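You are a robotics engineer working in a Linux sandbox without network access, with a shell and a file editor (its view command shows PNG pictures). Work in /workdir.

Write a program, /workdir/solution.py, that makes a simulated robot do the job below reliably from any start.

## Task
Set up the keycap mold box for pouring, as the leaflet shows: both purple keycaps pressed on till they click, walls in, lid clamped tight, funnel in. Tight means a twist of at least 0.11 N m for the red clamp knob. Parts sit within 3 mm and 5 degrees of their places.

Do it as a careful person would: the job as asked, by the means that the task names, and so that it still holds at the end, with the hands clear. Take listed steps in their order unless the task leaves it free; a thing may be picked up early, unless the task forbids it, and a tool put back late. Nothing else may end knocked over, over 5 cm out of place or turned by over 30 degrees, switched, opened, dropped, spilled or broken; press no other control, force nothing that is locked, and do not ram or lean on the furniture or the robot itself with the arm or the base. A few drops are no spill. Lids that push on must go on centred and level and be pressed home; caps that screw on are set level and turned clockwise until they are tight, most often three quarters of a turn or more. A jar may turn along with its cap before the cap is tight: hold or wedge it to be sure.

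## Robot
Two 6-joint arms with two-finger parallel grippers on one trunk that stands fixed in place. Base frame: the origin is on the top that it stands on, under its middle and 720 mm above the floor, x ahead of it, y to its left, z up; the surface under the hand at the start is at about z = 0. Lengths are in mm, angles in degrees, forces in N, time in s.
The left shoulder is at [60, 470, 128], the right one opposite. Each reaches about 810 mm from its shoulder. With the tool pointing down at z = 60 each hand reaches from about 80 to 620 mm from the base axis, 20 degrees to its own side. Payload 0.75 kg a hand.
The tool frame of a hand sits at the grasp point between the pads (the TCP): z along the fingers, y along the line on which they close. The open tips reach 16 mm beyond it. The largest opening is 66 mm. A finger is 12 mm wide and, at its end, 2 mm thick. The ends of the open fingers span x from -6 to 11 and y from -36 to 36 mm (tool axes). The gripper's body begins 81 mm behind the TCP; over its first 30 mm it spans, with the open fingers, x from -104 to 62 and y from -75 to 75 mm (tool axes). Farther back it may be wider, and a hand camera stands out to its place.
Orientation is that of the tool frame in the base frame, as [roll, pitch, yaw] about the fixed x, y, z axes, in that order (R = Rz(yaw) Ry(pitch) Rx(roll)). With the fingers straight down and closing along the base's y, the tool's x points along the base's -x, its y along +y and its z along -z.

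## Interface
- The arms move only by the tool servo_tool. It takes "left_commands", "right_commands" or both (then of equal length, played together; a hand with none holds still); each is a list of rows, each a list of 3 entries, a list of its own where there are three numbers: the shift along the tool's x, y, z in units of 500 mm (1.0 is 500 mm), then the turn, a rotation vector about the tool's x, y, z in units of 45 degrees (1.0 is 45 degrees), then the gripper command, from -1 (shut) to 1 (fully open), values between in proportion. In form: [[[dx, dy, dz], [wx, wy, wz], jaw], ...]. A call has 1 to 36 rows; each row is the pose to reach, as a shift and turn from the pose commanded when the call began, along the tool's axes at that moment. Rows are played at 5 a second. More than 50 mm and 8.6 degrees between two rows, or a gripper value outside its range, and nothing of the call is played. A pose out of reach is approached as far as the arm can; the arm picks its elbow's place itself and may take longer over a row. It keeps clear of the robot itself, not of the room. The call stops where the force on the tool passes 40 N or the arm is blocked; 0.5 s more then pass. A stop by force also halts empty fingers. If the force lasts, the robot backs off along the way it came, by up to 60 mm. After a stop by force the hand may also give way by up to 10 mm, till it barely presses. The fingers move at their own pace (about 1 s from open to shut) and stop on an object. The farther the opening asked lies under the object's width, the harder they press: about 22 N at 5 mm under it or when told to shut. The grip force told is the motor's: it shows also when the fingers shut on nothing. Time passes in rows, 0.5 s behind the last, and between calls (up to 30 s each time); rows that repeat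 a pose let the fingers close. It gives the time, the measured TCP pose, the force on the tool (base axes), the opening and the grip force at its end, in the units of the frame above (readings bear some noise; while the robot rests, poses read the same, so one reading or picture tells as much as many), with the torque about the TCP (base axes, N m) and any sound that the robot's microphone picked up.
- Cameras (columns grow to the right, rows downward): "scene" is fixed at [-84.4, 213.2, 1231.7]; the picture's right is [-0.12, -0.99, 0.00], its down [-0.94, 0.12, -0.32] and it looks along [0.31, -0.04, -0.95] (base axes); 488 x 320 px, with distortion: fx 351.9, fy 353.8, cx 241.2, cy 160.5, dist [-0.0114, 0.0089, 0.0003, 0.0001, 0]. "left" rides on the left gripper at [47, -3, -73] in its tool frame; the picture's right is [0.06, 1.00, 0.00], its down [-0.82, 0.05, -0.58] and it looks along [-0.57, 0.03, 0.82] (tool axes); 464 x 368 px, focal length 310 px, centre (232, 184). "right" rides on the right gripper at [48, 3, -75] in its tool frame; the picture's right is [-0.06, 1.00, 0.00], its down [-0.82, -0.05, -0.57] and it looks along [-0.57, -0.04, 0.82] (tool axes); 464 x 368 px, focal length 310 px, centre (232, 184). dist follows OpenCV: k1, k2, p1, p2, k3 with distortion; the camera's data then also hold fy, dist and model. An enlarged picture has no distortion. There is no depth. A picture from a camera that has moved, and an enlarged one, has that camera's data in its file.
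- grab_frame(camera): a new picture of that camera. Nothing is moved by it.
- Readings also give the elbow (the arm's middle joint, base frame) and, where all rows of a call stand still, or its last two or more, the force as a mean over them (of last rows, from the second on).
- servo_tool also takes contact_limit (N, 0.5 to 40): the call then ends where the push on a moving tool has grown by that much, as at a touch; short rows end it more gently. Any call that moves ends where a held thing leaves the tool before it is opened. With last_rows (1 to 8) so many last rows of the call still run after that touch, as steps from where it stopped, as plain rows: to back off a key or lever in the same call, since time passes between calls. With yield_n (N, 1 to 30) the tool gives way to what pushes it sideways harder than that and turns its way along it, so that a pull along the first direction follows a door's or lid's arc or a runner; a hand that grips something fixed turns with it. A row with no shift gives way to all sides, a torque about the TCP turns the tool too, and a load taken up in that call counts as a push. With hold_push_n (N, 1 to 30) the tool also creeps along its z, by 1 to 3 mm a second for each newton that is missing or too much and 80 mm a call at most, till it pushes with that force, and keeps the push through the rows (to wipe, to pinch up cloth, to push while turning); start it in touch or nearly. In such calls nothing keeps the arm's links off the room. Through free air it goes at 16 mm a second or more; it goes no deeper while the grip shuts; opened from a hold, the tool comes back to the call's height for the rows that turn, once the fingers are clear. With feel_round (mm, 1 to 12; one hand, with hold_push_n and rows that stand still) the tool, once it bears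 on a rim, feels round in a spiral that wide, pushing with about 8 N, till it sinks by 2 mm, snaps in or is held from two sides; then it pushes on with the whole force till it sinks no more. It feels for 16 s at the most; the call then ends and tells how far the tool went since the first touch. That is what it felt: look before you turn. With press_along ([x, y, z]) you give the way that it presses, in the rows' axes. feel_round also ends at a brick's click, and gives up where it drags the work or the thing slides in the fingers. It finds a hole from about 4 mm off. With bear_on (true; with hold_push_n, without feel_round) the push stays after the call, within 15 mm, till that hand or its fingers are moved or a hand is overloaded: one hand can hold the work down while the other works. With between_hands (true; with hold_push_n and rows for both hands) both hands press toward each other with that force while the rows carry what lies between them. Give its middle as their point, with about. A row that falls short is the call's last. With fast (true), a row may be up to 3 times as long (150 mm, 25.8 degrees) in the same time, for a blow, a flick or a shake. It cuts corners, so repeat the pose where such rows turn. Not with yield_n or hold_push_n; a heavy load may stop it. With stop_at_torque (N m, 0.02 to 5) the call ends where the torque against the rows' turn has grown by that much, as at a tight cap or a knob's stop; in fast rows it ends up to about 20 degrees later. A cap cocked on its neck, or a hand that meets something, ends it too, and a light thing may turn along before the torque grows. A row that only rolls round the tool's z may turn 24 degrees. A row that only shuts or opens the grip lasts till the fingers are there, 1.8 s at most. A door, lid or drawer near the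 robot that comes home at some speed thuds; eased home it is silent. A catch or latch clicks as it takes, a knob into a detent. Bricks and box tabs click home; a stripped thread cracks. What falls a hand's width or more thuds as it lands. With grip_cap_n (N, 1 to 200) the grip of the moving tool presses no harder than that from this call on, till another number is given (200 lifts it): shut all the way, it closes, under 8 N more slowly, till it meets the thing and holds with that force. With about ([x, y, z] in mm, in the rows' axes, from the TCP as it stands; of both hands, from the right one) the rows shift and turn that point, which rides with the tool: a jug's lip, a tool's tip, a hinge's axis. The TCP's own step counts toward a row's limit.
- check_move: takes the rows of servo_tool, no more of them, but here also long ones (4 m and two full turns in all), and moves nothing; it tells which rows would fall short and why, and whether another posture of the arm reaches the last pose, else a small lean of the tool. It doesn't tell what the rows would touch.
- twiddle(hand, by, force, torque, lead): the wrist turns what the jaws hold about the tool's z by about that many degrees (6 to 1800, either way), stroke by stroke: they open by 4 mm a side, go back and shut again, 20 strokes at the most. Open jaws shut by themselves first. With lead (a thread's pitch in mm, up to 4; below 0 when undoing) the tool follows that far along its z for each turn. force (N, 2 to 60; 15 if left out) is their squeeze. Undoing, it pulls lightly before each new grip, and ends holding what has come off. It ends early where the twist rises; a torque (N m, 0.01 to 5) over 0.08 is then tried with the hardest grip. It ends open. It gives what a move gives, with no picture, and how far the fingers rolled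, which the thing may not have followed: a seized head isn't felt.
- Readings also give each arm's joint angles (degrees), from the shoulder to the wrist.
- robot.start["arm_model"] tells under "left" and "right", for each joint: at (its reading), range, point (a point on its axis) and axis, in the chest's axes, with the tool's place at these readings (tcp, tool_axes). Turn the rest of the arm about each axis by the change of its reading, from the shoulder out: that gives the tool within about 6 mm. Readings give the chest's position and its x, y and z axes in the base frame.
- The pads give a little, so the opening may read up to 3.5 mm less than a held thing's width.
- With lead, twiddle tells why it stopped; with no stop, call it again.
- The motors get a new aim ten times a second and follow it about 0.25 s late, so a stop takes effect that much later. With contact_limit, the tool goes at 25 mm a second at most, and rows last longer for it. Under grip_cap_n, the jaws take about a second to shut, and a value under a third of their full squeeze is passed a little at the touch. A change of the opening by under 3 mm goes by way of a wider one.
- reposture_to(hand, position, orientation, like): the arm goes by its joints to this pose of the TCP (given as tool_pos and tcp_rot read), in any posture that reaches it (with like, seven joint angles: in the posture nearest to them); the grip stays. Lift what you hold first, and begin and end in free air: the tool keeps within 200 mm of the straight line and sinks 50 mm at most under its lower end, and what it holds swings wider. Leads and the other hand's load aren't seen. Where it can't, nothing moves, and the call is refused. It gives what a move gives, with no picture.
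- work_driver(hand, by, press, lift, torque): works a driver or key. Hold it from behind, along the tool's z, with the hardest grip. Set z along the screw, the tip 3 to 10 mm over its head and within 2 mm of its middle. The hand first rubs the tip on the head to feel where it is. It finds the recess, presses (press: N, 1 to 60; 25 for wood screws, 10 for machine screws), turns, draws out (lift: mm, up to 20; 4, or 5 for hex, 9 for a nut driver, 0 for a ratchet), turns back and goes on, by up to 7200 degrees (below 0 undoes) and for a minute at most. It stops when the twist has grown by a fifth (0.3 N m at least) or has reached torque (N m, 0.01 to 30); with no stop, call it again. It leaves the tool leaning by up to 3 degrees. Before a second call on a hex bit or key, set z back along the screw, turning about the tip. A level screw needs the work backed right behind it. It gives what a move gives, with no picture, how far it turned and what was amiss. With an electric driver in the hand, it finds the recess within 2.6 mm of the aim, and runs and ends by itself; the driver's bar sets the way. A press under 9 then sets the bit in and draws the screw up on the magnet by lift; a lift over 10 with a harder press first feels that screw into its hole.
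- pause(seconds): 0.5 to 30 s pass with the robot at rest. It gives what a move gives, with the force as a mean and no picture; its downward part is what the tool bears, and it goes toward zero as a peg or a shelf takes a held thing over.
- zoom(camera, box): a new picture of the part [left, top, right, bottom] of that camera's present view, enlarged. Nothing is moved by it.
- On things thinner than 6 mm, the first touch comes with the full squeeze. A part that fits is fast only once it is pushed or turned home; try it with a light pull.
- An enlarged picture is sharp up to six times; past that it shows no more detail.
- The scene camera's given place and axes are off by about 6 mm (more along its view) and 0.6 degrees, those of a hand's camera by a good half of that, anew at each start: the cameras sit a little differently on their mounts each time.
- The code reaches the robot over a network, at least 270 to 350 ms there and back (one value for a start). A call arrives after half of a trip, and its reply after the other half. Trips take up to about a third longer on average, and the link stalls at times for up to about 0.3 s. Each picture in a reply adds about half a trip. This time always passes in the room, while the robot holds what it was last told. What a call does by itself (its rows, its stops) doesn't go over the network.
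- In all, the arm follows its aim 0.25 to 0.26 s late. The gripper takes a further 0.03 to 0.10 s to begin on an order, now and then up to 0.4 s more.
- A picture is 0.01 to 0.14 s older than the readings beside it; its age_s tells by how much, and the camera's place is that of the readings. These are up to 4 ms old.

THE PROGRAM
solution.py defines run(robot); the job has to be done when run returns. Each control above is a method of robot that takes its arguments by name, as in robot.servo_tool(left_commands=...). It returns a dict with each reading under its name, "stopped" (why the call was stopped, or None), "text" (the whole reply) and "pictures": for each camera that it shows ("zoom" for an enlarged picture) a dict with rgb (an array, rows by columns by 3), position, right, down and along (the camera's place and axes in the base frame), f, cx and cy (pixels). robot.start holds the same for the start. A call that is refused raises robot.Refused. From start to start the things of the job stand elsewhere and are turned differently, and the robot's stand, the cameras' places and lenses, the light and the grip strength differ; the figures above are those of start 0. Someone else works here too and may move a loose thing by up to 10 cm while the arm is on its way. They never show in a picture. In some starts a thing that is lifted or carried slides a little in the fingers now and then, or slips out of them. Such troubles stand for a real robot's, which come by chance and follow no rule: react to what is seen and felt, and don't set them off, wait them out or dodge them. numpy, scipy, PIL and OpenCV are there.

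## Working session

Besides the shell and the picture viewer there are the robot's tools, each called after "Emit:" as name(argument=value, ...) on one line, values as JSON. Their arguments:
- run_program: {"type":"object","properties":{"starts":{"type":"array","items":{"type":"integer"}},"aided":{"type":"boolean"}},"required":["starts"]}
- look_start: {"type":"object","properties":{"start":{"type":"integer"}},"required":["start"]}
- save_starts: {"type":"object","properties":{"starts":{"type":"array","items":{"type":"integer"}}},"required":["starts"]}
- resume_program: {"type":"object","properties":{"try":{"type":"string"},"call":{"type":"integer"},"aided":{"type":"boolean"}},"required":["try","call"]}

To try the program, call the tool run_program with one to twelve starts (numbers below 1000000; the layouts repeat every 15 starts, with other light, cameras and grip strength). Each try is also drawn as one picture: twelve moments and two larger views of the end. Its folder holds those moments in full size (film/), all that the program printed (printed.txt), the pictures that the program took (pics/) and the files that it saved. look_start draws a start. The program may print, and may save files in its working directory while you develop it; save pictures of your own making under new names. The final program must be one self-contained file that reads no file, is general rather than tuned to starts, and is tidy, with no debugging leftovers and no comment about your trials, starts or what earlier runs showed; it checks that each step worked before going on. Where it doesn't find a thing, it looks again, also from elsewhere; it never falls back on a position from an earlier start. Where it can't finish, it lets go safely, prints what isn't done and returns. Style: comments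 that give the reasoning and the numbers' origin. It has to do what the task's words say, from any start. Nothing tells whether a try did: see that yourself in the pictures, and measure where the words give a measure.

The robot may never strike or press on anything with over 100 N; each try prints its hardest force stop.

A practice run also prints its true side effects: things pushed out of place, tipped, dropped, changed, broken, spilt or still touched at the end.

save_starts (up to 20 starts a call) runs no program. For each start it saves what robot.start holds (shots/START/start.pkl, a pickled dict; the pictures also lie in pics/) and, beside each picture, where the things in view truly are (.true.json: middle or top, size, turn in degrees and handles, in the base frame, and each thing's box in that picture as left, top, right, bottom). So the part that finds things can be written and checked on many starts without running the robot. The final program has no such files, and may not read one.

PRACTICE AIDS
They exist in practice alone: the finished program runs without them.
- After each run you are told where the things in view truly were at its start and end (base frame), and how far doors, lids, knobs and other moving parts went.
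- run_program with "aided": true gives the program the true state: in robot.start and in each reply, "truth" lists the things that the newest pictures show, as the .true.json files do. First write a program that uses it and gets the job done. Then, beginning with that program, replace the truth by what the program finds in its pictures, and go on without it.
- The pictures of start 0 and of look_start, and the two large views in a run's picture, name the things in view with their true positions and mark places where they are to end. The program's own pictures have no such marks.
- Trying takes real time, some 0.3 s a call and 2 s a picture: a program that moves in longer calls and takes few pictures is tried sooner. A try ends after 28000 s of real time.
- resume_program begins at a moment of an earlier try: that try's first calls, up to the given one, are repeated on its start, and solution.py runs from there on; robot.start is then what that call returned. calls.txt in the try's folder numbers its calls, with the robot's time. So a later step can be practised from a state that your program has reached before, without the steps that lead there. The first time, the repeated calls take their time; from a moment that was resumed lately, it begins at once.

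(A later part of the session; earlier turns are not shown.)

```bash
cd /workdir/dev; wc p[0-9]*.py rec.py; cat p0_head.py p1_geometry.py p2_shape.py p3_models.py
```

```text
    10     26    219 p0_head.py
    97    341   2629 p1_geometry.py
   149   1069   8109 p2_shape.py
   163   1099   7595 p3_models.py
   184   1291   9782 p4_fit.py
    87    684   5099 p4a_kinds.py
   114    881   6722 p4b_find.py
    36    272   2127 p5_chain.py
   174   1121   9068 p6_arm.py
   353   2390  20295 p7_bench.py
   146    999   7897 p8_job.py
   459   2627  22800 p9_job.py
    56    478   3624 rec.py
  2028  13278 105966 total
import collections
import copy
import functools
import itertools

import cv2
import numpy as np
from scipy.optimize import least_squares
from scipy.spatial import ConvexHull
from scipy.spatial.transform import Rotation
# ======================================================================================
# Poses: 4 x 4 matrices, lengths in mm, angles in degrees unless a name says otherwise
# ======================================================================================

EX, EY, EZ = np.eye(3)


def pose(R=None, p=(0, 0, 0)):
    T = np.eye(4)
    if R is not None:
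        T[:3, :3] = R
    T[:3, 3] = p
    return T


def shift(x=0.0, y=0.0, z=0.0):
    return pose(p=(x, y, z))


def turn(axis, degrees):
    return pose(cv2.Rodrigues(unit(axis) * np.radians(degrees))[0])


def inv(T):
    return pose(T[:3, :3].T, -T[:3, :3].T @ T[:3, 3])


def apply(T, points):
    return np.asarray(points, float) @ T[:3, :3].T + T[:3, 3]


def unit(v):
    v = np.asarray(v, float)
    return v / np.maximum(np.linalg.norm(v, axis=-1, keepdims=True), 1e-12)


def norm(v):
    return float(np.linalg.norm(v))


def rotvec(R):
    """The rotation vector of a matrix, in radians."""
    return Rotation.from_matrix(R[:3, :3]).as_rotvec()


def nudge(T, step):
    """T shifted by step[:3] and turned about its own origin by step[3:] (outer axes, radians)."""
    return pose(cv2.Rodrigues(np.array(step[3:], float))[0] @ T[:3, :3], T[:3, 3] + step[:3])


def difference(A, B):
    """The step with nudge(B, step) == A."""
    return np.r_[A[:3, 3] - B[:3, 3], rotvec(A[:3, :3] @ B[:3, :3].T)]


def apart(A, B):
    """The distance and the angle between two poses."""
    d = difference(A, B)
    return norm(d[:3]), np.degrees(norm(d[3:]))


def angle(a, b):
    return float(np.degrees(np.arccos(np.clip(unit(a) @ unit(b), -1, 1))))


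def heading(v):
    return float(np.degrees(np.arctan2(v[1], v[0])))


def wrap(degrees, period=360.0):
    return (degrees + period / 2) % period - period / 2


def swing(a, b):
    """The shortest turn that takes direction a to direction b."""
    axis = np.cross(unit(a), unit(b))
    if norm(axis) < 1e-9:
        axis = np.cross(a, EX if abs(unit(a)[0]) < 0.9 else EY)
    return turn(axis, angle(a, b))


def line(A, B, length=30.0, degrees=5.0):
    """Poses from just after A up to B, on a straight line and no farther apart than asked."""
    distance, turned = apart(A, B)
    count = int(max(1, np.ceil(distance / length), np.ceil(turned / degrees)))
    step = difference(B, A)
    return [nudge(A, step * k / count) for k in range(1, count + 1)]


def flat(T):
    """A pose laid flat on the table: only its x, y and heading are kept."""
    return shift(*T[:2, 3]) @ turn(EZ, heading(T[:3, 0]))


def tilt(T):
    """How far a pose's z axis is from upright."""
    return angle(T[:3, 2], EZ)
# ======================================================================================
# Shapes: the edges that a picture of a thing shows, and the solids that hide them
# ======================================================================================


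def rectangle(half_x, half_y, z, at=(0, 0)):
    return [(at[0] + sx * half_x, at[1] + sy * half_y, z) for sx, sy in ((1, -1), (1, 1), (-1, 1), (-1, -1))]


class Shape:
    """Points on a thing's edges and round faces, and convex solids that stand for its body.

    An edge point is a row: place, tangent, the normals of its two faces, bevel radius, tone.
    The tone tells whether the thing is brighter (1) or darker (-1) than what lies round it.
    """

    def __init__(self, step=1.5, least=2, rough=0.2):
        self.step, self.least = step, least     # the points' spacing, and how many a short edge should have
        self.rough = rough                  # how far the real thing's edges may be from these
        self.edges = np.zeros((0, 14))
        self.rounds = np.zeros((0, 7))      # axis x, axis y, radius, z, normal (out, up), tone
        self.solids = []                    # planes n.x <= d, as rows (n, d)
        self.hulls = []                     # the corners of each solid

    def edge(self, a, b, n1, n2, bevel=0.0, tone=0):
        a, b = np.array(a, float), np.array(b, float)
        count = max(2, min(self.least, int(4 * norm(b - a))), int(round(norm(b - a) / self.step)))
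        along = (np.arange(count)[:, None] + 0.5) / count
        rest = np.tile(np.r_[unit(b - a), unit(n1), unit(n2), bevel, tone], (count, 1))
        self.edges = np.vstack([self.edges, np.c_[a + along * (b - a), rest]])

    def solid(self, points):
        hull = ConvexHull(points)
        planes = np.unique(hull.equations.round(6), axis=0)
        self.solids.append(planes * [1, 1, 1, -1])
        self.hulls.append(np.asarray(points, float)[hull.vertices])

    @property
    def corners(self):
        return np.vstack(self.hulls)

    def block(self, low, high):
        self.solid(np.array(list(itertools.product(*zip(low, high))), float))

    def prism(self, *outlines, bevel=0.0, tone=0, convex=True):
        """A body through outlines, from its foot up. They run anticlockwise seen from above."""
        rings = np.array(outlines, float)
        sides = unit(np.cross(np.roll(rings[:-1], -1, 1) - rings[:-1], np.diff(rings, axis=0)))
        faces = np.concatenate([0 * rings[:1] - EZ, sides, 0 * rings[:1] + EZ])
        for level, i in np.ndindex(rings.shape[:2]):
            j = (i + 1) % rings.shape[1]
            self.edge(rings[level, i], rings[level, j], faces[level, i], faces[level + 1, i], bevel, tone)
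            if level and np.cross(faces[level, i], faces[level, j])[2] > 0:     # an outer corner
                self.edge(rings[level - 1, j], rings[level, j], faces[level, i], faces[level, j], bevel, tone)
        if convex:
            self.solid(rings.reshape(-1, 3))

    def box(self, half_x, half_y, z0, z1, at=(0, 0), bevel=0.0, tone=0):
        self.prism(*(rectangle(half_x - bevel, half_y - bevel, z, at) for z in (z0 + bevel, z1 - bevel)),
                   bevel=bevel, tone=tone)

    def ring(self, radius, z, n1, n2, at=(0, 0), tone=0):
        """A circular edge; its faces' normals are given as (outward, upward)."""
        count = max(10, int(2 * np.pi * radius / self.step))
        a = 2 * np.pi * (np.arange(count) + 0.5) / count
        out = np.c_[np.cos(a), np.sin(a), 0 * a]
        rows = np.c_[out * radius + [at[0], at[1], z], np.cross(EZ, out),
                     unit(out * n1[0] + EZ * n1[1]), unit(out * n2[0] + EZ * n2[1]),
                     0 * a, 0 * a + tone]
        self.edges = np.vstack([self.edges, rows])

    def lathe(self, profile, at=(0, 0), tone=0, solid=True):
        """A round face from its (radius, z) profile, bottom up. Only its outline shows."""
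        profile = np.array(profile, float)
        for a, b in zip(profile, profile[1:]):
            count = max(1, int(round(norm(b - a) / self.step)))
            normal = unit([b[1] - a[1], a[0] - b[0]])
            rows = [np.r_[at, a + (b - a) * (k + 0.5) / count, normal, tone] for k in range(count)]
            self.rounds = np.vstack([self.rounds, rows])
        if solid:
            around = np.radians(np.arange(0, 360, 30))
            self.solid(np.array([(at[0] + r * np.cos(t), at[1] + r * np.sin(t), z)
                                 for r, z in profile for t in around]))

    def add(self, other, T):
        """Take in another shape, which stands upright at pose T."""
        edges, rounds = other.edges.copy(), other.rounds.copy()
        edges[:, :12] = (edges[:, :12].reshape(-1, 3) @ T[:3, :3].T).reshape(-1, 12)
        edges[:, :3] += T[:3, 3]
        rounds[:, :2] = rounds[:, :2] @ T[:2, :2].T + T[:2, 3]
        rounds[:, 3] += T[2, 3]
        self.edges, self.rounds = np.vstack([self.edges, edges]), np.vstack([self.rounds, rounds])
        for planes in other.solids:
            normals = planes[:, :3] @ T[:3, :3].T
            self.solids.append(np.c_[normals, planes[:, 3] + normals @ T[:3, 3]])
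        self.hulls += [apply(T, hull) for hull in other.hulls]

    def gaps(self, points):
        """About how far each point is from the solids; below zero inside."""
        return np.min([(points @ planes[:, :3].T - planes[:, 3]).max(1) for planes in self.solids], axis=0)

    def distance(self, points, far=40.0):
        """About how far the nearest of the points is from the solids, up to `far`."""
        corners = self.corners
        points = points[np.all((points > corners.min(0) - far) & (points < corners.max(0) + far), axis=1)]
        return min(far, self.gaps(points).min()) if len(points) else far

    def outline(self, eye):
        """Edge points that face an eye: place, tangent, outward way, tone, whether on the outline,
        and whether their face is seen at a grazing angle."""
        e = self.edges
        view = unit(eye - e[:, :3])
        f1, f2 = np.sum(e[:, 6:9] * view, 1), np.sum(e[:, 9:12] * view, 1)
        keep = (np.maximum(f1, f2) > 0.02) & (np.abs(np.sum(e[:, 3:6] * view, 1)) < 0.97)
        e, view, rim = e[keep], view[keep], (np.minimum(f1, f2) <= 0.02)[keep]
        grazed = np.maximum(f1, f2)[keep] < 0.45
        middle = unit(e[:, 6:9] + e[:, 9:12])
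        out = unit(np.cross(e[:, 3:6], view))
        out *= np.where(np.sum(out * middle, 1) < 0, -1, 1)[:, None]
        places = e[:, :3] + e[:, 12:13] * np.where(rim[:, None], out, middle)
        parts = [(places, e[:, 3:6], out, e[:, 13] * rim, rim, grazed)]

        # A round face's outline lies where its normal is square to the line of sight.
        r = self.rounds
        to_eye = eye[:2] - r[:, :2]
        cosine = ((r[:, 4] * r[:, 2] + r[:, 5] * (r[:, 3] - eye[2]))
                  / (r[:, 4] * np.linalg.norm(to_eye, axis=1) + 1e-9))
        keep = np.abs(cosine) < 0.995
        r, to_eye, cosine = r[keep], to_eye[keep], cosine[keep]
        for sign in (1, -1):
            a = np.arctan2(to_eye[:, 1], to_eye[:, 0]) + sign * np.arccos(cosine)
            radial = np.c_[np.cos(a), np.sin(a), 0 * a]
            places = np.c_[r[:, :2], r[:, 3]] + radial * r[:, 2:3]
            out = radial * r[:, 4:5] + EZ * r[:, 5:6]
            parts.append((places, unit(np.cross(out, eye - places)), out, r[:, 6], r[:, 2] > 0, r[:, 2] > 0))
        return [np.concatenate(column) for column in zip(*parts)]

    def hides(self, points, eye, margin=-0.1):
        """Which points lie behind or inside a solid (grown by margin), seen from eye."""
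        hidden = np.zeros(len(points), bool)
        rays = eye - points
        for planes in self.solids:
            room = planes[:, 3] + margin - points @ planes[:, :3].T
            rate = rays @ planes[:, :3].T
            cut = room / np.where(np.abs(rate) < 1e-9, 1e-9, rate)
            enter = np.where(rate < -1e-9, cut, 0).max(1)
            leave = np.where(rate >= -1e-9, cut, 1).min(1)
            hidden |= np.maximum(enter, 0) < np.minimum(leave, 1)
        return hidden
# ======================================================================================
# The kit and the hand. Sizes were measured by fitting these shapes to enlarged pictures.
# A thing's origin is the middle of its underside, x along its length, z up.
# ======================================================================================

PLATE_TOP, PEDESTAL_TOP, POST_TOP, STUD_TOP = 14.0, 17.6, 47.0, 66.0
STUD_X, STEM_X = 68.0, 15.0
WALL_HEIGHT, LID_THICKNESS, KNOB_HEIGHT, FUNNEL_HEIGHT = 34.0, 6.0, 14.0, 42.0
BOARD_TOP, RAIL_TOP, BOARD_HALF = 7.0, 15.0, np.array([300.0, 110.0])
RAILS = np.array([203.0, 40.0])     # the middle between the lid's two rails, on the board


def base_shape():
    s = Shape(1.2)
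    s.box(81, 44.7, 1.4, PLATE_TOP, bevel=1.3)
    x0, x1, x2, x3 = 36.2, 41.05, 47.0, 51.8    # each post is an L round a small pillar,
    y0, y1, y2, y3 = 16.15, 21.0, 27.0, 31.85   # with a slot 6 wide on two sides of it
    for a in (1, -1):
        s.box(6.4, 6.4, PLATE_TOP - 0.3, PEDESTAL_TOP, at=(a * STEM_X, 0), bevel=0.3, tone=1)
        stud = (a * STUD_X, 0)
        s.lathe([(2.95, PLATE_TOP), (2.95, STUD_TOP - 1)], at=stud)
        s.ring(1.95, STUD_TOP, (0, 1), (1, 1), at=stud)
        s.ring(2.95, STUD_TOP - 1, (1, 0), (1, 1), at=stud)
        s.ring(2.95, PLATE_TOP, (1, 0), (0, -1), at=stud)
        for b in (1, -1):
            for plan in ([(x3, y3), (x0, y3), (x0, y2), (x1, y2), (x1, y1), (x2, y1), (x2, y0), (x3, y0)],
                         [(x0, y0), (x1, y0), (x1, y1), (x0, y1)]):
                plan = [(a * x, b * y) for x, y in plan][::a * b]
                s.prism([(x, y, PLATE_TOP) for x, y in plan], [(x, y, POST_TOP) for x, y in plan],
                        tone=-1, convex=False)
            for xa, xb, ya, yb in ((x0, x1, y0, y1), (x0, x3, y2, y3), (x2, x3, y0, y3), (x1, x3, y1, y3)):
                s.block((a * xa, b * ya, PLATE_TOP), (a * xb, b * yb, POST_TOP))
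    return s


def keycap_shape():
    s = Shape(0.5)
    s.prism(rectangle(8.95, 8.95, 0), rectangle(7.65, 7.65, 8.4))
    s.ring(6.15, 8.4, (1, 0.3), (0, -1))
    slopes = np.radians([0, 22.5, 45, 67.5, 89])
    s.lathe(np.c_[6.15 * np.cos(slopes), 8.4 + 6.35 * np.sin(slopes)])
    return s


def wall_shape(length):
    s = Shape(2.0, least=20)
    s.prism(rectangle(length / 2, 2.5, 0), rectangle(length / 2, 2.5, WALL_HEIGHT - 1.2),
            rectangle(length / 2 - 1.2, 1.3, WALL_HEIGHT))
    return s


def lid_shape():
    s = Shape(1.0)
    s.box(79.4, 28.2, 0, LID_THICKNESS, bevel=0.3)
    for x, radius in ((STUD_X, 3.3), (-STUD_X, 3.3), (30, 1.4), (-30, 1.4), (0, 6.65)):
        s.ring(radius, LID_THICKNESS, (0, 1), (-1, 0), at=(x, 0))
    return s


def knob_shape():
    s = Shape(0.6, rough=0.5)       # its side is fluted
    s.lathe([(12.65, 1.8), (12.65, KNOB_HEIGHT - 0.6)])
    s.block((-7, -7, 0), (7, 7, 1.8))       # the collar that it stands on
    s.ring(12.6, 1.8, (1, 0), (0, -1))
    s.ring(12.5, KNOB_HEIGHT, (1, 0), (0, 1))
    s.ring(3.4, KNOB_HEIGHT, (0, 1), (-1, 0))
    return s


def funnel_shape():
    s = Shape(0.8)
    s.lathe([(5.2, 0), (5.2, 11)])
    s.lathe([(12, 11), (12, 13), (21, 30), (21, FUNNEL_HEIGHT)], solid=False)
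    section = [(4.2, 11), (12, 11), (12, 13), (21, 30), (21, FUNNEL_HEIGHT), (20.3, FUNNEL_HEIGHT), (4.2, 15)]
    for start in range(0, 360, 30):         # the bowl is hollow, so it is made of wedges
        s.solid(np.array([apply(turn(EZ, start + side), (r, 0, z)) for side in (0, 30) for r, z in section]))
    s.ring(5.2, 0, (1, 0), (0, -1))
    s.ring(12, 11, (1, 0), (0, -1))
    s.ring(4, 15, (-1, 0), (-1, 1))
    s.ring(21, 30, (1, 0), (1, -0.5))
    s.ring(21, FUNNEL_HEIGHT, (1, 0), (0, 1))
    s.ring(19.5, FUNNEL_HEIGHT, (0, 1), (-1, 0))
    return s


def board_shape():
    """The kit's board, with the walls' two racks, the lid's two rails and the funnel's ring."""
    s = Shape(3.0)
    s.box(*BOARD_HALF, 0, BOARD_TOP)
    for y in (5, 60):
        for side in (1, -1):
            s.box(81, 3.5, BOARD_TOP, 17, at=(-197, y + 6.5 * side))
    for x in (-42, 42):
        s.box(4, 40, BOARD_TOP, RAIL_TOP, at=RAILS + (x, 0))
    s.lathe([(17, BOARD_TOP), (17, 21)], at=(263, -60))
    s.ring(17, 21, (1, 0), (0, 1), at=(263, -60))
    return s


def leaflet_shape():
    """A sheet that leans back on its stand, facing -y: its outline, its grid and its dark last panel."""
    s = Shape(4.0)
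    face = shift(y=-96) @ turn(EX, 62)
    strokes = [((x, 0), (x, 302)) for x in (-210, 210)] + [((-210, y), (210, y)) for y in (0, 302)]
    strokes += [((x, 9), (x, 275)) for x in (-201, -67, 67, 201)] + [((-201, y), (201, y)) for y in (9, 98, 186, 275)]
    strokes += [((x, 12), (x, 82)) for x in (73, 196)] + [((73, y), (196, y)) for y in (12, 82)]
    for a, b in strokes:
        s.edge(apply(face, (*a, 0)), apply(face, (*b, 0)), face[:3, 2], face[:3, 2])
    s.solid(np.array([(x, y, z) for x in (-210, 210) for y, z in ((-95, 0), (47, 266), (97, 0))], float))
    return s


def trunk_shape():
    """The robot's mast, which leans back, and the feet of its arms, in the base frame."""
    s = Shape()
    s.lathe([(55, 0), (55, 60)])
    s.lathe([(38, 60), (38, 110)])
    s.solid(np.array([apply(turn(EZ, a), (26, 0, 0)) + end
                      for a in range(0, 360, 45) for end in ((0, 0, 90), (-170, 0, 560))]))
    for y in (470, -470):
        s.lathe([(104, 0), (104, 19)], at=(60, y))
        s.lathe([(76, 19), (76, 190)], at=(60, y))
    return s


OPEN = 66.0
# A finger from its tip back: z, least and most x, and its inner and outer face beyond the jaws' gap.
FINGER = [(16, -1.8, 8.0, 0.0, 1.8), (-40, -22.4, 19.6, 5.7, 26.4), (-48, -26, 28.5, 5.4, 42), (-81, -32, 28.5, 5.4, 42)]
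TIP_X, TIP_Z = 3.1, 16.0


@functools.lru_cache(maxsize=None)
def hand_shape(opening):
    """The hand in its tool frame, with those edges of the fingers that its own camera sees sharply."""
    s = Shape(0.7)
    for side in (1, -1):
        def at(x, beyond, z):
            return x, side * (opening / 2 + beyond), z
        s.edge(at(7.93, -0.03, 16), at(-1.72, -0.06, 16), EZ, -side * EY, tone=-1)
        s.edge(at(-1.72, -0.06, 16), at(-18.67, 4.68, -30), (-1, 0, 0.3), -side * EY, tone=-1)
        s.edge(at(8.1, 1.76, 16), at(14.29, 15.41, -15), (1, 0, 0.2), (-0.2, side, 0.4), tone=-1)
        for pair in zip(FINGER, FINGER[1:]):
            s.solid(np.array([at(x, beyond, row[0]) for row in pair for x in row[1:3] for beyond in row[3:]]))
    return s


@functools.lru_cache(maxsize=None)
def finger_points(opening):
    """Points on the fingers' outside, closest together at the tips."""
    z, *bounds = np.array(FINGER, float)[::-1].T
    points = []
    for level in (16, 13, 10, 6, 2, -3, -9, -16, -24, -32, -40, -48, -60, -72):
        x0, x1, inner, outer = (np.interp(level, z, bound) for bound in bounds)
        points += itertools.product(np.linspace(x0, x1, 4 if level > -10 else 7),
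                                    [side * (opening / 2 + beyond) for side in (1, -1) for beyond in (inner, outer)], [level])
    return np.array(points, float)


# The gripper's body as the task gives it, continued up to the wrist, and room for the camera.
BODY_POINTS = np.array([*itertools.product(np.linspace(-104, 62, 12), np.linspace(-75, 75, 11), [-81]),
                        *itertools.product(np.linspace(-104, 62, 6), np.linspace(-75, 75, 6), [-111]),
                        *itertools.product(np.linspace(-60, 60, 4), np.linspace(-60, 60, 4), [-160, -220]),
                        *itertools.product([35, 60], [-15, 15], [-68])], float)
```

```bash
cd /workdir/dev; cat p4_fit.py p4a_kinds.py p4b_find.py
```

```text
# ======================================================================================
# Pictures, and fitting a shape's edges to them
# ======================================================================================


class Picture:
    """A picture with its camera's pose (x right, y down, z along the view) and lens."""

    def __init__(self, data, camera=None):
        self.rgb = np.ascontiguousarray(data["rgb"][:, :, :3])
        self.f = float(data["f"])
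        # The given centre counts from the picture's corner, array indices from a pixel's middle.
        self.centre = np.array([data["cx"], data["cy"]], float) - 0.5
        self.size = np.array(self.rgb.shape[1::-1])
        self.camera = given_camera(data) if camera is None else camera
        self.blockers = []                  # (shape, pose) of what may stand in front: the fingers
        self.smooth = cv2.GaussianBlur(self.rgb.astype(np.float32), (0, 0), 0.8)

    @property
    def eye(self):
        return self.camera[:3, 3]

    def seen_from(self, frame):
        """The same picture, with its camera and blockers given in another frame."""
        other = copy.copy(self)
        other.camera = inv(frame) @ self.camera
        other.blockers = [(shape, inv(frame) @ T) for shape, T in self.blockers]
        return other

    def project(self, points):
        c = apply(inv(self.camera), points)
        return c[..., :2] / np.maximum(c[..., 2:], 1.0) * self.f + self.centre

    def ray(self, pixel):
        pixel = np.asarray(pixel, float)
        flat = (pixel - self.centre) / self.f
        return unit(np.concatenate([flat, np.ones_like(flat[..., :1])], -1)) @ self.camera[:3, :3].T

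    def on_level(self, pixel, z):
        """Where the ray through a pixel meets the height z."""
        ray = self.ray(pixel)
        return self.eye + ray * (z - self.eye[2]) / np.minimum(ray[..., 2:], -1e-3)

    def scale(self, point):
        """Pixels per mm at a point."""
        return self.f / max((np.asarray(point) - self.eye) @ self.camera[:3, 2], 1.0)

    def shows(self, points, border=2, others=()):
        """Which points are inside the frame and not behind the fingers or the other things."""
        points = np.atleast_2d(points)
        pixels = self.project(points)
        seen = np.all((pixels > border) & (pixels < self.size - 1 - border), axis=1)
        for shape, T, margin in [(s, T, 0.7) for s, T in self.blockers] + [(s, T, 0.3) for s, T in others]:
            back = inv(T)
            seen[seen] = ~shape.hides(apply(back, points[seen]), apply(back, self.eye), margin)
        return seen

    def silhouette(self, things, window=None):
        """Which pixels the solids of these (shape, pose) cover, in a window (left, top, right, bottom)."""
        left, top, right, bottom = (0, 0, *self.size) if window is None else window
        mask = np.zeros((bottom - top, right - left), np.uint8)
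        for shape, T in things:
            for hull in shape.hulls:
                pixels = np.clip(self.project(apply(T, hull)) - (left, top), -3e4, 3e4)
                cv2.fillConvexPoly(mask, cv2.convexHull(np.round(8 * pixels).astype(np.int32)), 1, shift=3)
        return mask > 0

    def colours(self, pixels):
        xy = np.asarray(pixels, np.float32)
        flat = xy.reshape(len(xy), -1, 2)
        found = cv2.remap(self.smooth, flat, None, cv2.INTER_LINEAR, borderMode=cv2.BORDER_REPLICATE)
        return found.reshape(xy.shape[:-1] + (3,))


def given_camera(data):
    axes = np.c_[data["right"], data["down"], data["along"]]
    return pose(Rotation.from_matrix(axes).as_matrix(), data["position"])


Paint = collections.namedtuple("Paint", "hue span saturation")


def paint_score(colours, paint):
    """From 0 to 1, how well colours match a paint. Brightness is left out, as the light differs."""
    red, green, blue = np.moveaxis(np.asarray(colours, np.float32), -1, 0)
    high, low = np.maximum(np.maximum(red, green), blue), np.minimum(np.minimum(red, green), blue)
    hue = np.degrees(np.arctan2(3 ** 0.5 * (green - blue), 2 * red - green - blue))
    return (np.clip(2 - np.abs(wrap(hue - paint.hue)) / paint.span, 0, 1)
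            * np.clip(((high - low) / (high + 10) - paint.saturation) / 0.15 + 0.5, 0, 1))


Edges = collections.namedtuple("Edges", "places pixels across tones rim grazed")


def visible_edges(shape, T, picture, others=(), plain=False):
    """The shape's edge points that the picture shows, with their pixels and the outward way across them.

    On a thing of one plain colour, an edge with more of the thing behind it counts as an inner one.
    """
    eye = apply(inv(T), picture.eye)
    places, tangents, outs, tones, rim, grazed = shape.outline(eye)
    keep = picture.shows(apply(T, places), others=others)
    keep[keep] = ~shape.hides(places[keep] + 0.05 * outs[keep], eye)
    places, tangents, outs, tones, rim, grazed = (column[keep] for column in (places, tangents, outs, tones, rim, grazed))
    if plain:
        rim = rim & ~shape.hides(2 * (places + 0.6 * outs) - eye, eye)
    pixels = picture.project(apply(T, places))
    along = unit(picture.project(apply(T, places + 0.1 * tangents)) - pixels)
    across = np.c_[-along[:, 1], along[:, 0]]
    outward = picture.project(apply(T, places + 0.1 * outs)) - pixels
    across *= np.where(np.sum(across * outward, 1) < 0, -1, 1)[:, None]
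    return Edges(places, pixels, across, tones, rim, grazed)


def edge_candidates(picture, edges, reach, paint, count=4):
    """The clearest steps of colour on a line across each edge point: offsets (px) and merits."""
    _, pixels, across, tones, rim, grazed = edges
    reach = int(np.ceil(reach)) + 1
    offsets = np.arange(-reach - 1, reach + 2)
    along = np.c_[-across[:, 1], across[:, 0]]
    line = pixels[:, None] + offsets[None, :, None] * across[:, None]
    colours = sum(picture.colours(line + k * along[:, None]) for k in (-1.2, 0, 1.2)) / 3
    change = (colours[:, 2:] - colours[:, :-2]) / 2
    strength = np.linalg.norm(change, axis=2)
    # Steps are judged against the local brightness, so that black on dark grey counts too.
    contrast = strength / (25 + colours[:, 1:-1].mean(2))
    merit = np.clip((contrast - 0.012) / 0.08, 0, 1) ** 0.7
    merit *= np.where(change.sum(2) * tones[:, None] > 0, 0.15, 1.0)
    if paint is not None:
        # On the outline of a coloured part its colour has to end; a shadow's edge is no good. But
        # the parts are glossy: at a grazing angle a face mirrors the bench and loses its colour.
        own = np.pad(paint_score(colours, paint), ((0, 0), (2, 2)), "edge")
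        inside, outside = own[:, :-6], own[:, 6:]
        ends = np.maximum(2 * (inside - outside), 0.5 * grazed[:, None] * (1 - outside))
        merit *= np.clip(np.where(rim[:, None], ends, 0.6 * np.maximum(inside, outside)), 0.05, 1)
    left, middle, right = strength[:, :-2], strength[:, 1:-1], strength[:, 2:]
    merit = np.where((middle > left) & (middle >= right), merit[:, 1:-1], 0)
    exact = offsets[2:-2] + 0.5 * (left - right) / np.minimum(left - 2 * middle + right, -1e-6)
    best = np.argsort(-merit, axis=1)[:, :count]
    merit = np.take_along_axis(merit, best, 1)
    return np.where(merit > 0, np.take_along_axis(exact, best, 1), 1e3), merit


Fit = collections.namedtuple("Fit", "pose score count weight")


def fit(shape, start, picture, reach, spread=(30, 30, 30, 20, 20, 20), paint=None, others=()):
    """Move a shape from `start` till its edges lie on those of the picture.

    reach is how far off (mm) the edges may be at first. `spread` (mm and degrees, outer axes)
    tells how far the pose may be from `start`. The score is the share of edge points that found
    their edge, and `weight` is the inverse covariance of the pose.
    """
    T = start.copy()
    stiffness = np.diag(1 / np.r_[spread[:3], np.radians(spread[3:])] ** 2)
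    scale = picture.scale(T[:3, 3])
    # An edge is found to about a pixel, but in an enlarged picture the shape's own errors show.
    tolerance = np.clip(shape.rough * scale, 1.3, 12 * shape.rough)
    last = max(2.5, tolerance)
    stages = [reach * scale * 0.55 ** k for k in range(12) if reach * scale * 0.55 ** k > last]
    for pixel_reach in np.minimum(stages + [last, last], 80):
        edges = visible_edges(shape, T, picture, others, paint is not None)
        places, pixels, across = edges[:3]
        if len(places) < 12:
            return Fit(T, 0.0, len(places), stiffness)
        offsets, merit = edge_candidates(picture, edges, pixel_reach, paint)
        # Neighbouring points err alike, so eight count as one. Inner edges are rounded and
        # shaded, so they count less than the outline.
        trust = np.where(edges.rim, 1.0, 0.4) / 8
        for sigma in np.array([0.6, 0.5, 0.4, 0.3]) * pixel_reach:
            points = apply(T, places)
            now = picture.project(points)
            miss = offsets - np.sum((now - pixels) * across, 1)[:, None]
            belief = merit * np.exp(-0.5 * (miss / sigma) ** 2)
            belief /= belief.sum(1, keepdims=True) + 0.15
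            depth = (points - picture.eye) @ picture.camera[:3, 2]
            flat = np.sum((now - picture.centre) * across, 1)
            slope = np.c_[picture.f * across, -flat] / depth[:, None] @ picture.camera[:3, :3].T
            J = np.c_[slope, np.cross(points - T[:3, 3], slope)]
            weight = stiffness + J.T @ (J * (trust * belief.sum(1))[:, None]) / sigma ** 2
            pull = stiffness @ difference(start, T) + J.T @ (trust * np.sum(belief * miss, 1)) / sigma ** 2
            T = nudge(T, np.linalg.solve(weight, pull))
    hits = np.any((np.abs(miss) < tolerance) & (merit > 0.15), axis=1)
    return Fit(T, float(trust @ hits / trust.sum()), len(places), weight)
# ======================================================================================
# The kinds of parts: how each looks, may lie and may be held, and where it goes
# ======================================================================================

Rest = collections.namedtuple("Rest", "attitude period")            # a way to lie; it repeats every `period` of yaw
Grasp = collections.namedtuple("Grasp", "pose width cost direct")   # the tool's pose in the part's frame


def grasps(point, width, bites, leans, closing=EY, approach=-EZ, direct=True, price=0.0):
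    """Grasps whose fingertips end a bite beyond a point. A lean below zero lowers the camera's side.

    Only direct ones are fit for putting the part in; the others serve to set a fallen part upright.
    """
    found = []
    for lean, bite in itertools.product(leans, bites):
        along = apply(turn(closing, lean), approach)
        tool = pose(np.c_[np.cross(closing, along), closing, along], point) @ shift(-TIP_X, 0, bite - TIP_Z)
        cost = price + ((abs(lean) / 15) ** 1.5 if direct else 3) + 0.6 * (bites[0] - bite)
        found.append(Grasp(tool, width, cost, direct))
    return found


class Kind:
    """`twins` are the turns that leave a part the same. `entry` is how far above its place it first
    meets what it goes into, and `seat` how far above its place pressing alone brings it."""

    def __init__(self, name, shape, paint, twins, rests, holds, places, entry, seat=0.0):
        self.name, self.shape, self.paint, self.grasps = name, shape, paint, holds
        self.places, self.entry, self.seat = places, entry, seat
        self.rests = [Rest(*rest) for rest in rests]
        self.twins = [turn(EZ, 360 * k / twins) for k in range(twins)]
        self.round = twins > 4
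        corners = shape.corners
        self.middle = (corners.min(0) + corners.max(0)) / 2
        self.radius = np.linalg.norm(corners - self.middle, axis=1).max()

    def attitudes(self, rest, step):
        return [turn(EZ, yaw) @ rest.attitude for yaw in range(0, rest.period, step)]

    def levelled(self, T):
        """The resting attitude that is nearest to a pose."""
        if self.round:
            attitudes = [turn(EZ, heading(T[:3, 2]) + 90) @ rest.attitude for rest in self.rests]
            return min(attitudes, key=lambda attitude: angle(attitude[:3, 2], T[:3, 2]))
        ups = [T[:3, :3] @ (rest.attitude @ twin)[2, :3] for rest in self.rests for twin in self.twins]
        return swing(max(ups, key=lambda up: up[2]), EZ) @ pose(T[:3, :3])

    def resting(self, attitude, point):
        """The pose of a part that rests at the height of a point, with its middle over it."""
        lowest = apply(attitude, self.shape.corners)[:, 2].min() - self.shape.corners[:, 2].min()
        return shift(*(point - np.r_[apply(attitude, self.middle)[:2], lowest])) @ attitude


UPRIGHT = np.eye(4)
LEANS = (-36, -24, -12, 0, 12, 24, 36)
STEEP = (-84, -66, -48, 48, 66, 84)
LID_LEVEL = PLATE_TOP + WALL_HEIGHT
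LID_TOP = LID_LEVEL + LID_THICKNESS
SLOT_DEPTH = POST_TOP - PLATE_TOP


def wall_grasps(length, off_middle):
    return grasps((-off_middle, 0, 25), 5, (3, 1), LEANS)


# The angles of the rests are those at which two points of the shape touch the table.
KEYCAP = Kind("keycap", keycap_shape(), Paint(272, 18, 0.22), 4,
              [(UPRIGHT, 90), (turn(EX, 98.8), 360), (turn(EX, 126.5), 360)],
              grasps((0, 0, 5), 16.5, (2.5, 1, -0.5), LEANS) + grasps((0, 0, 5), 16.5, (2.5, 0), STEEP, direct=False)
              + [grasp for x in (4, -4) for grasp in grasps((x, 0, 5), 16.5, (1.5,), LEANS[1:-1], price=2.5)],
              [shift(x, 0, 19) for x in (STEM_X, -STEM_X)], 4)
# The long wall is held 8 mm off its middle, so that the hand's camera sees both its ends.
LONG_WALL = Kind("long wall", wall_shape(81), Paint(163, 16, 0.22), 2, [(UPRIGHT, 180), (turn(EX, 90), 360)],
                 wall_grasps(81, 8), [shift(0, y, PLATE_TOP) for y in (24, -24)], SLOT_DEPTH)
SHORT_WALL = Kind("short wall", wall_shape(41), Paint(22, 5.5, 0.58), 2, [(UPRIGHT, 180), (turn(EX, 90), 360)],
                  wall_grasps(41, 0), [shift(x, 0, PLATE_TOP) @ turn(EZ, 90) for x in (44, -44)], SLOT_DEPTH)
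LID = Kind("lid", lid_shape(), None, 2, [(UPRIGHT, 180)],
           grasps((0, 0, 3), 56.4, (2, 0.5, -1), LEANS),
           [shift(z=LID_LEVEL)], STUD_TOP - LID_LEVEL)
# A knob slips half way over its stud before its thread catches.
KNOB = Kind("knob", knob_shape(), Paint(2, 7, 0.38), 24, [(UPRIGHT, 1), (turn(EX, 90), 180)],
            grasps((0, 0, 7), 25.5, (3, 1), LEANS) + grasps((0, 0, 7), 25.5, (3,), STEEP, direct=False),
            [shift(x, 0, LID_TOP) for x in (STUD_X, -STUD_X)], STUD_TOP - LID_TOP, seat=6.0)
FUNNEL = Kind("funnel", funnel_shape(), Paint(44, 7, 0.52), 24, [(UPRIGHT, 1), (turn(EX, 63), 360)],
              grasps((0, 0, 36.5), 42, (4,), (-48, *LEANS, 48)) + grasps((0, 0, 36.5), 42, (4,), STEEP, direct=False),
              [shift(z=LID_TOP - 11)], 11)
KINDS = [KEYCAP, LONG_WALL, SHORT_WALL, LID, KNOB, FUNNEL]      # in the leaflet's order
# ======================================================================================
# Finding things whose place isn't known
# ======================================================================================


def edge_maps(picture, blur):
    """For eight directions, where the picture has a clear edge across that direction, give or take `blur` px."""
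    image = cv2.GaussianBlur(picture.smooth, (0, 0), max(0.25 * blur, 0.3))
    dx, dy = (cv2.Sobel(image, cv2.CV_32F, a, 1 - a, scale=1 / 8) for a in (1, 0))
    xx, xy, yy = (dx * dx).sum(2), (dx * dy).sum(2), (dy * dy).sum(2)
    direction = 0.5 * np.arctan2(2 * xy, xx - yy)
    contrast = np.sqrt(xx + yy) / (25 + image.mean(2)) * np.hypot(1, 0.3 * blur)
    merit = np.clip((contrast - 0.008) / 0.04, 0, 1)
    merit[cv2.dilate(picture.silhouette(picture.blockers).astype(np.uint8), np.ones((9, 9))) > 0] = 0
    size = 2 * int(0.6 * blur) + 1
    maps = []
    for k in range(8):
        near = cv2.dilate(merit * np.cos(direction - np.float32(k * np.pi / 8)) ** 16, np.ones((size, size)))
        near = cv2.GaussianBlur(near, (0, 0), 0.4 * blur)
        # In a cluttered part of the picture there are edges everywhere, so they tell less.
        maps.append(near - 0.6 * cv2.blur(near, (6 * size + 1,) * 2))
    return np.pad(np.array(maps), ((0, 0), (1, 1), (1, 1)))


def search(shape, picture, around, span, turns, step, others=(), tries=5):
    """Find a shape that stands up to `span` (x, y) from a pose, turned by one of `turns` about the vertical."""
    centre = around[:3, 3]
    grid = np.array([(x, y, 0) for x in np.arange(-span[0], span[0] + 1, step)
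                     for y in np.arange(-span[1], span[1] + 1, step)])
    maps = edge_maps(picture, max(step * picture.scale(centre), 2.0))
    moved = (grid @ picture.camera[:3, :3]).astype(np.float32)
    guesses = []
    for degrees in turns:
        T = nudge(around, np.r_[0, 0, 0, 0, 0, np.radians(degrees)])
        eye = apply(inv(T), picture.eye)
        places, tangents, outs, _, rim, _ = shape.outline(eye)
        keep = np.flatnonzero(~shape.hides(places + 0.05 * outs, eye) & (rim | (rim.mean() < 0.2)))
        keep = keep[::1 + len(keep) // 130]
        points = apply(T, places[keep])
        along = picture.project(apply(T, places[keep] + tangents[keep])) - picture.project(points)
        bins = np.round(np.arctan2(along[:, 0], -along[:, 1]) * 8 / np.pi).astype(int) % 8
        c = apply(inv(picture.camera), points).astype(np.float32)[None] + moved[:, None]
        pixels = c[..., :2] * (picture.f / np.maximum(c[..., 2:], 1)) + (picture.centre + 1.5).astype(np.float32)
        pixels = np.clip(pixels, 0, picture.size + 1).astype(np.int32)
        scores = maps[bins, pixels[..., 1], pixels[..., 0]].mean(1)
        guesses += [(scores[i], shift(*grid[i]) @ T) for i in np.argsort(-scores)[:20]]
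    starts = []
    for _, T in sorted(guesses, key=lambda guess: -guess[0]):
        if len(starts) < tries and all(apart(T, other)[0] > 2.5 * step or apart(T, other)[1] > 12 for other in starts):
            starts.append(T)
    fits = [fit(shape, T, picture, 1.5 * step, spread=(15, 15, 8, 3, 3, 6), others=others) for T in starts]
    return max(fits, key=lambda found: found.score * found.count ** 0.25)


def on_ray(kind, attitude, picture, pixel, level):
    """The pose of a part that rests in this attitude at a level, with its middle seen at a pixel."""
    T = kind.resting(attitude, level * EZ)
    return shift(*picture.on_level(pixel, apply(T, kind.middle)[2])[:2]) @ T


def match_blob(kind, picture, blob, level, others):
    """The fit of a part to a blob of its colour, scored by its edges and by how well it covers the blob."""
    rows, columns = np.nonzero(blob)
    size = int(kind.radius * picture.scale(picture.on_level((columns[0], rows[0]), level)))
    left, top, right, bottom = window = np.clip(
        [columns.min() - size, rows.min() - size, columns.max() + size, rows.max() + size], 0, np.tile(picture.size, 2))
    free = ~picture.silhouette(picture.blockers, window)
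    blob = cv2.morphologyEx(blob[top:bottom, left:right].astype(np.uint8), cv2.MORPH_CLOSE, np.ones((1 + size // 2,) * 2)) > 0

    def covered(T):
        return picture.silhouette([(kind.shape, T)], window) & free

    def centre(mask):
        return np.argwhere(mask).sum(0)[::-1] / max(mask.sum(), 1) + (left, top)

    def overlap(T):
        """Most parts stand upright, so other poses count a little less."""
        mask = covered(T)
        return (mask & blob).sum() / (mask | blob).sum() * (1.0 if tilt(T) < 35 else 0.9)

    def centred(attitude):
        first = on_ray(kind, attitude, picture, centre(blob), level)
        return on_ray(kind, attitude, picture, 2 * centre(blob) - centre(covered(first)), level)

    starts = []
    for rest in kind.rests:
        poses = map(centred, kind.attitudes(rest, 15))
        starts += sorted(((overlap(T), T) for T in poses), key=lambda start: -start[0])[:4]
    most = max(share for share, _ in starts)
    fits = [fit(kind.shape, T, picture, 0.15 * kind.radius + 1.5, (10, 10, 4, 8, 8, 15), kind.paint, others)
            for share, T in starts if share >= 0.75 * most]
    return max((found._replace(score=found.score * overlap(found.pose)) for found in fits), key=lambda found: found.score)


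def spot(kind, picture, level_at, others=(), ignored=()):
    """Find the parts of one kind by their colour and shape. Gives a list of fits.

    level_at tells how high a part seen at a pixel lies. What the `ignored` things cover is left out.
    """
    masked = cv2.dilate(picture.silhouette(ignored).astype(np.uint8), np.ones((7, 7))) > 0
    mask = (paint_score(picture.smooth, kind.paint) > 0.5) & ~picture.silhouette(picture.blockers) & ~masked
    mask = cv2.morphologyEx(mask.astype(np.uint8), cv2.MORPH_OPEN, np.ones((2, 2)))
    count, labels, boxes, centres = cv2.connectedComponentsWithStats(mask)
    found = []
    for label in range(1, count):
        _, _, width, height, area = boxes[label]
        size = kind.radius * picture.scale(picture.on_level(centres[label], 15))
        left, top, right, bottom = np.maximum(np.r_[centres[label] - 5 * size, centres[label] + 5 * size], 0).astype(int)
        # A part covers 1 to 3 times its radius squared, and comes twice at the most. Far more of its
        # colour round it is cloth or the like; a blob far too small is a speck or a glint.
        if (size > 4 and area > 0.15 * size ** 2 and mask[top:bottom, left:right].sum() < 7.5 * size ** 2
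                and 0.6 * size < max(width, height) < 3.5 * size):
            found.append(match_blob(kind, picture, labels == label, level_at(centres[label]), others))
    return found
```

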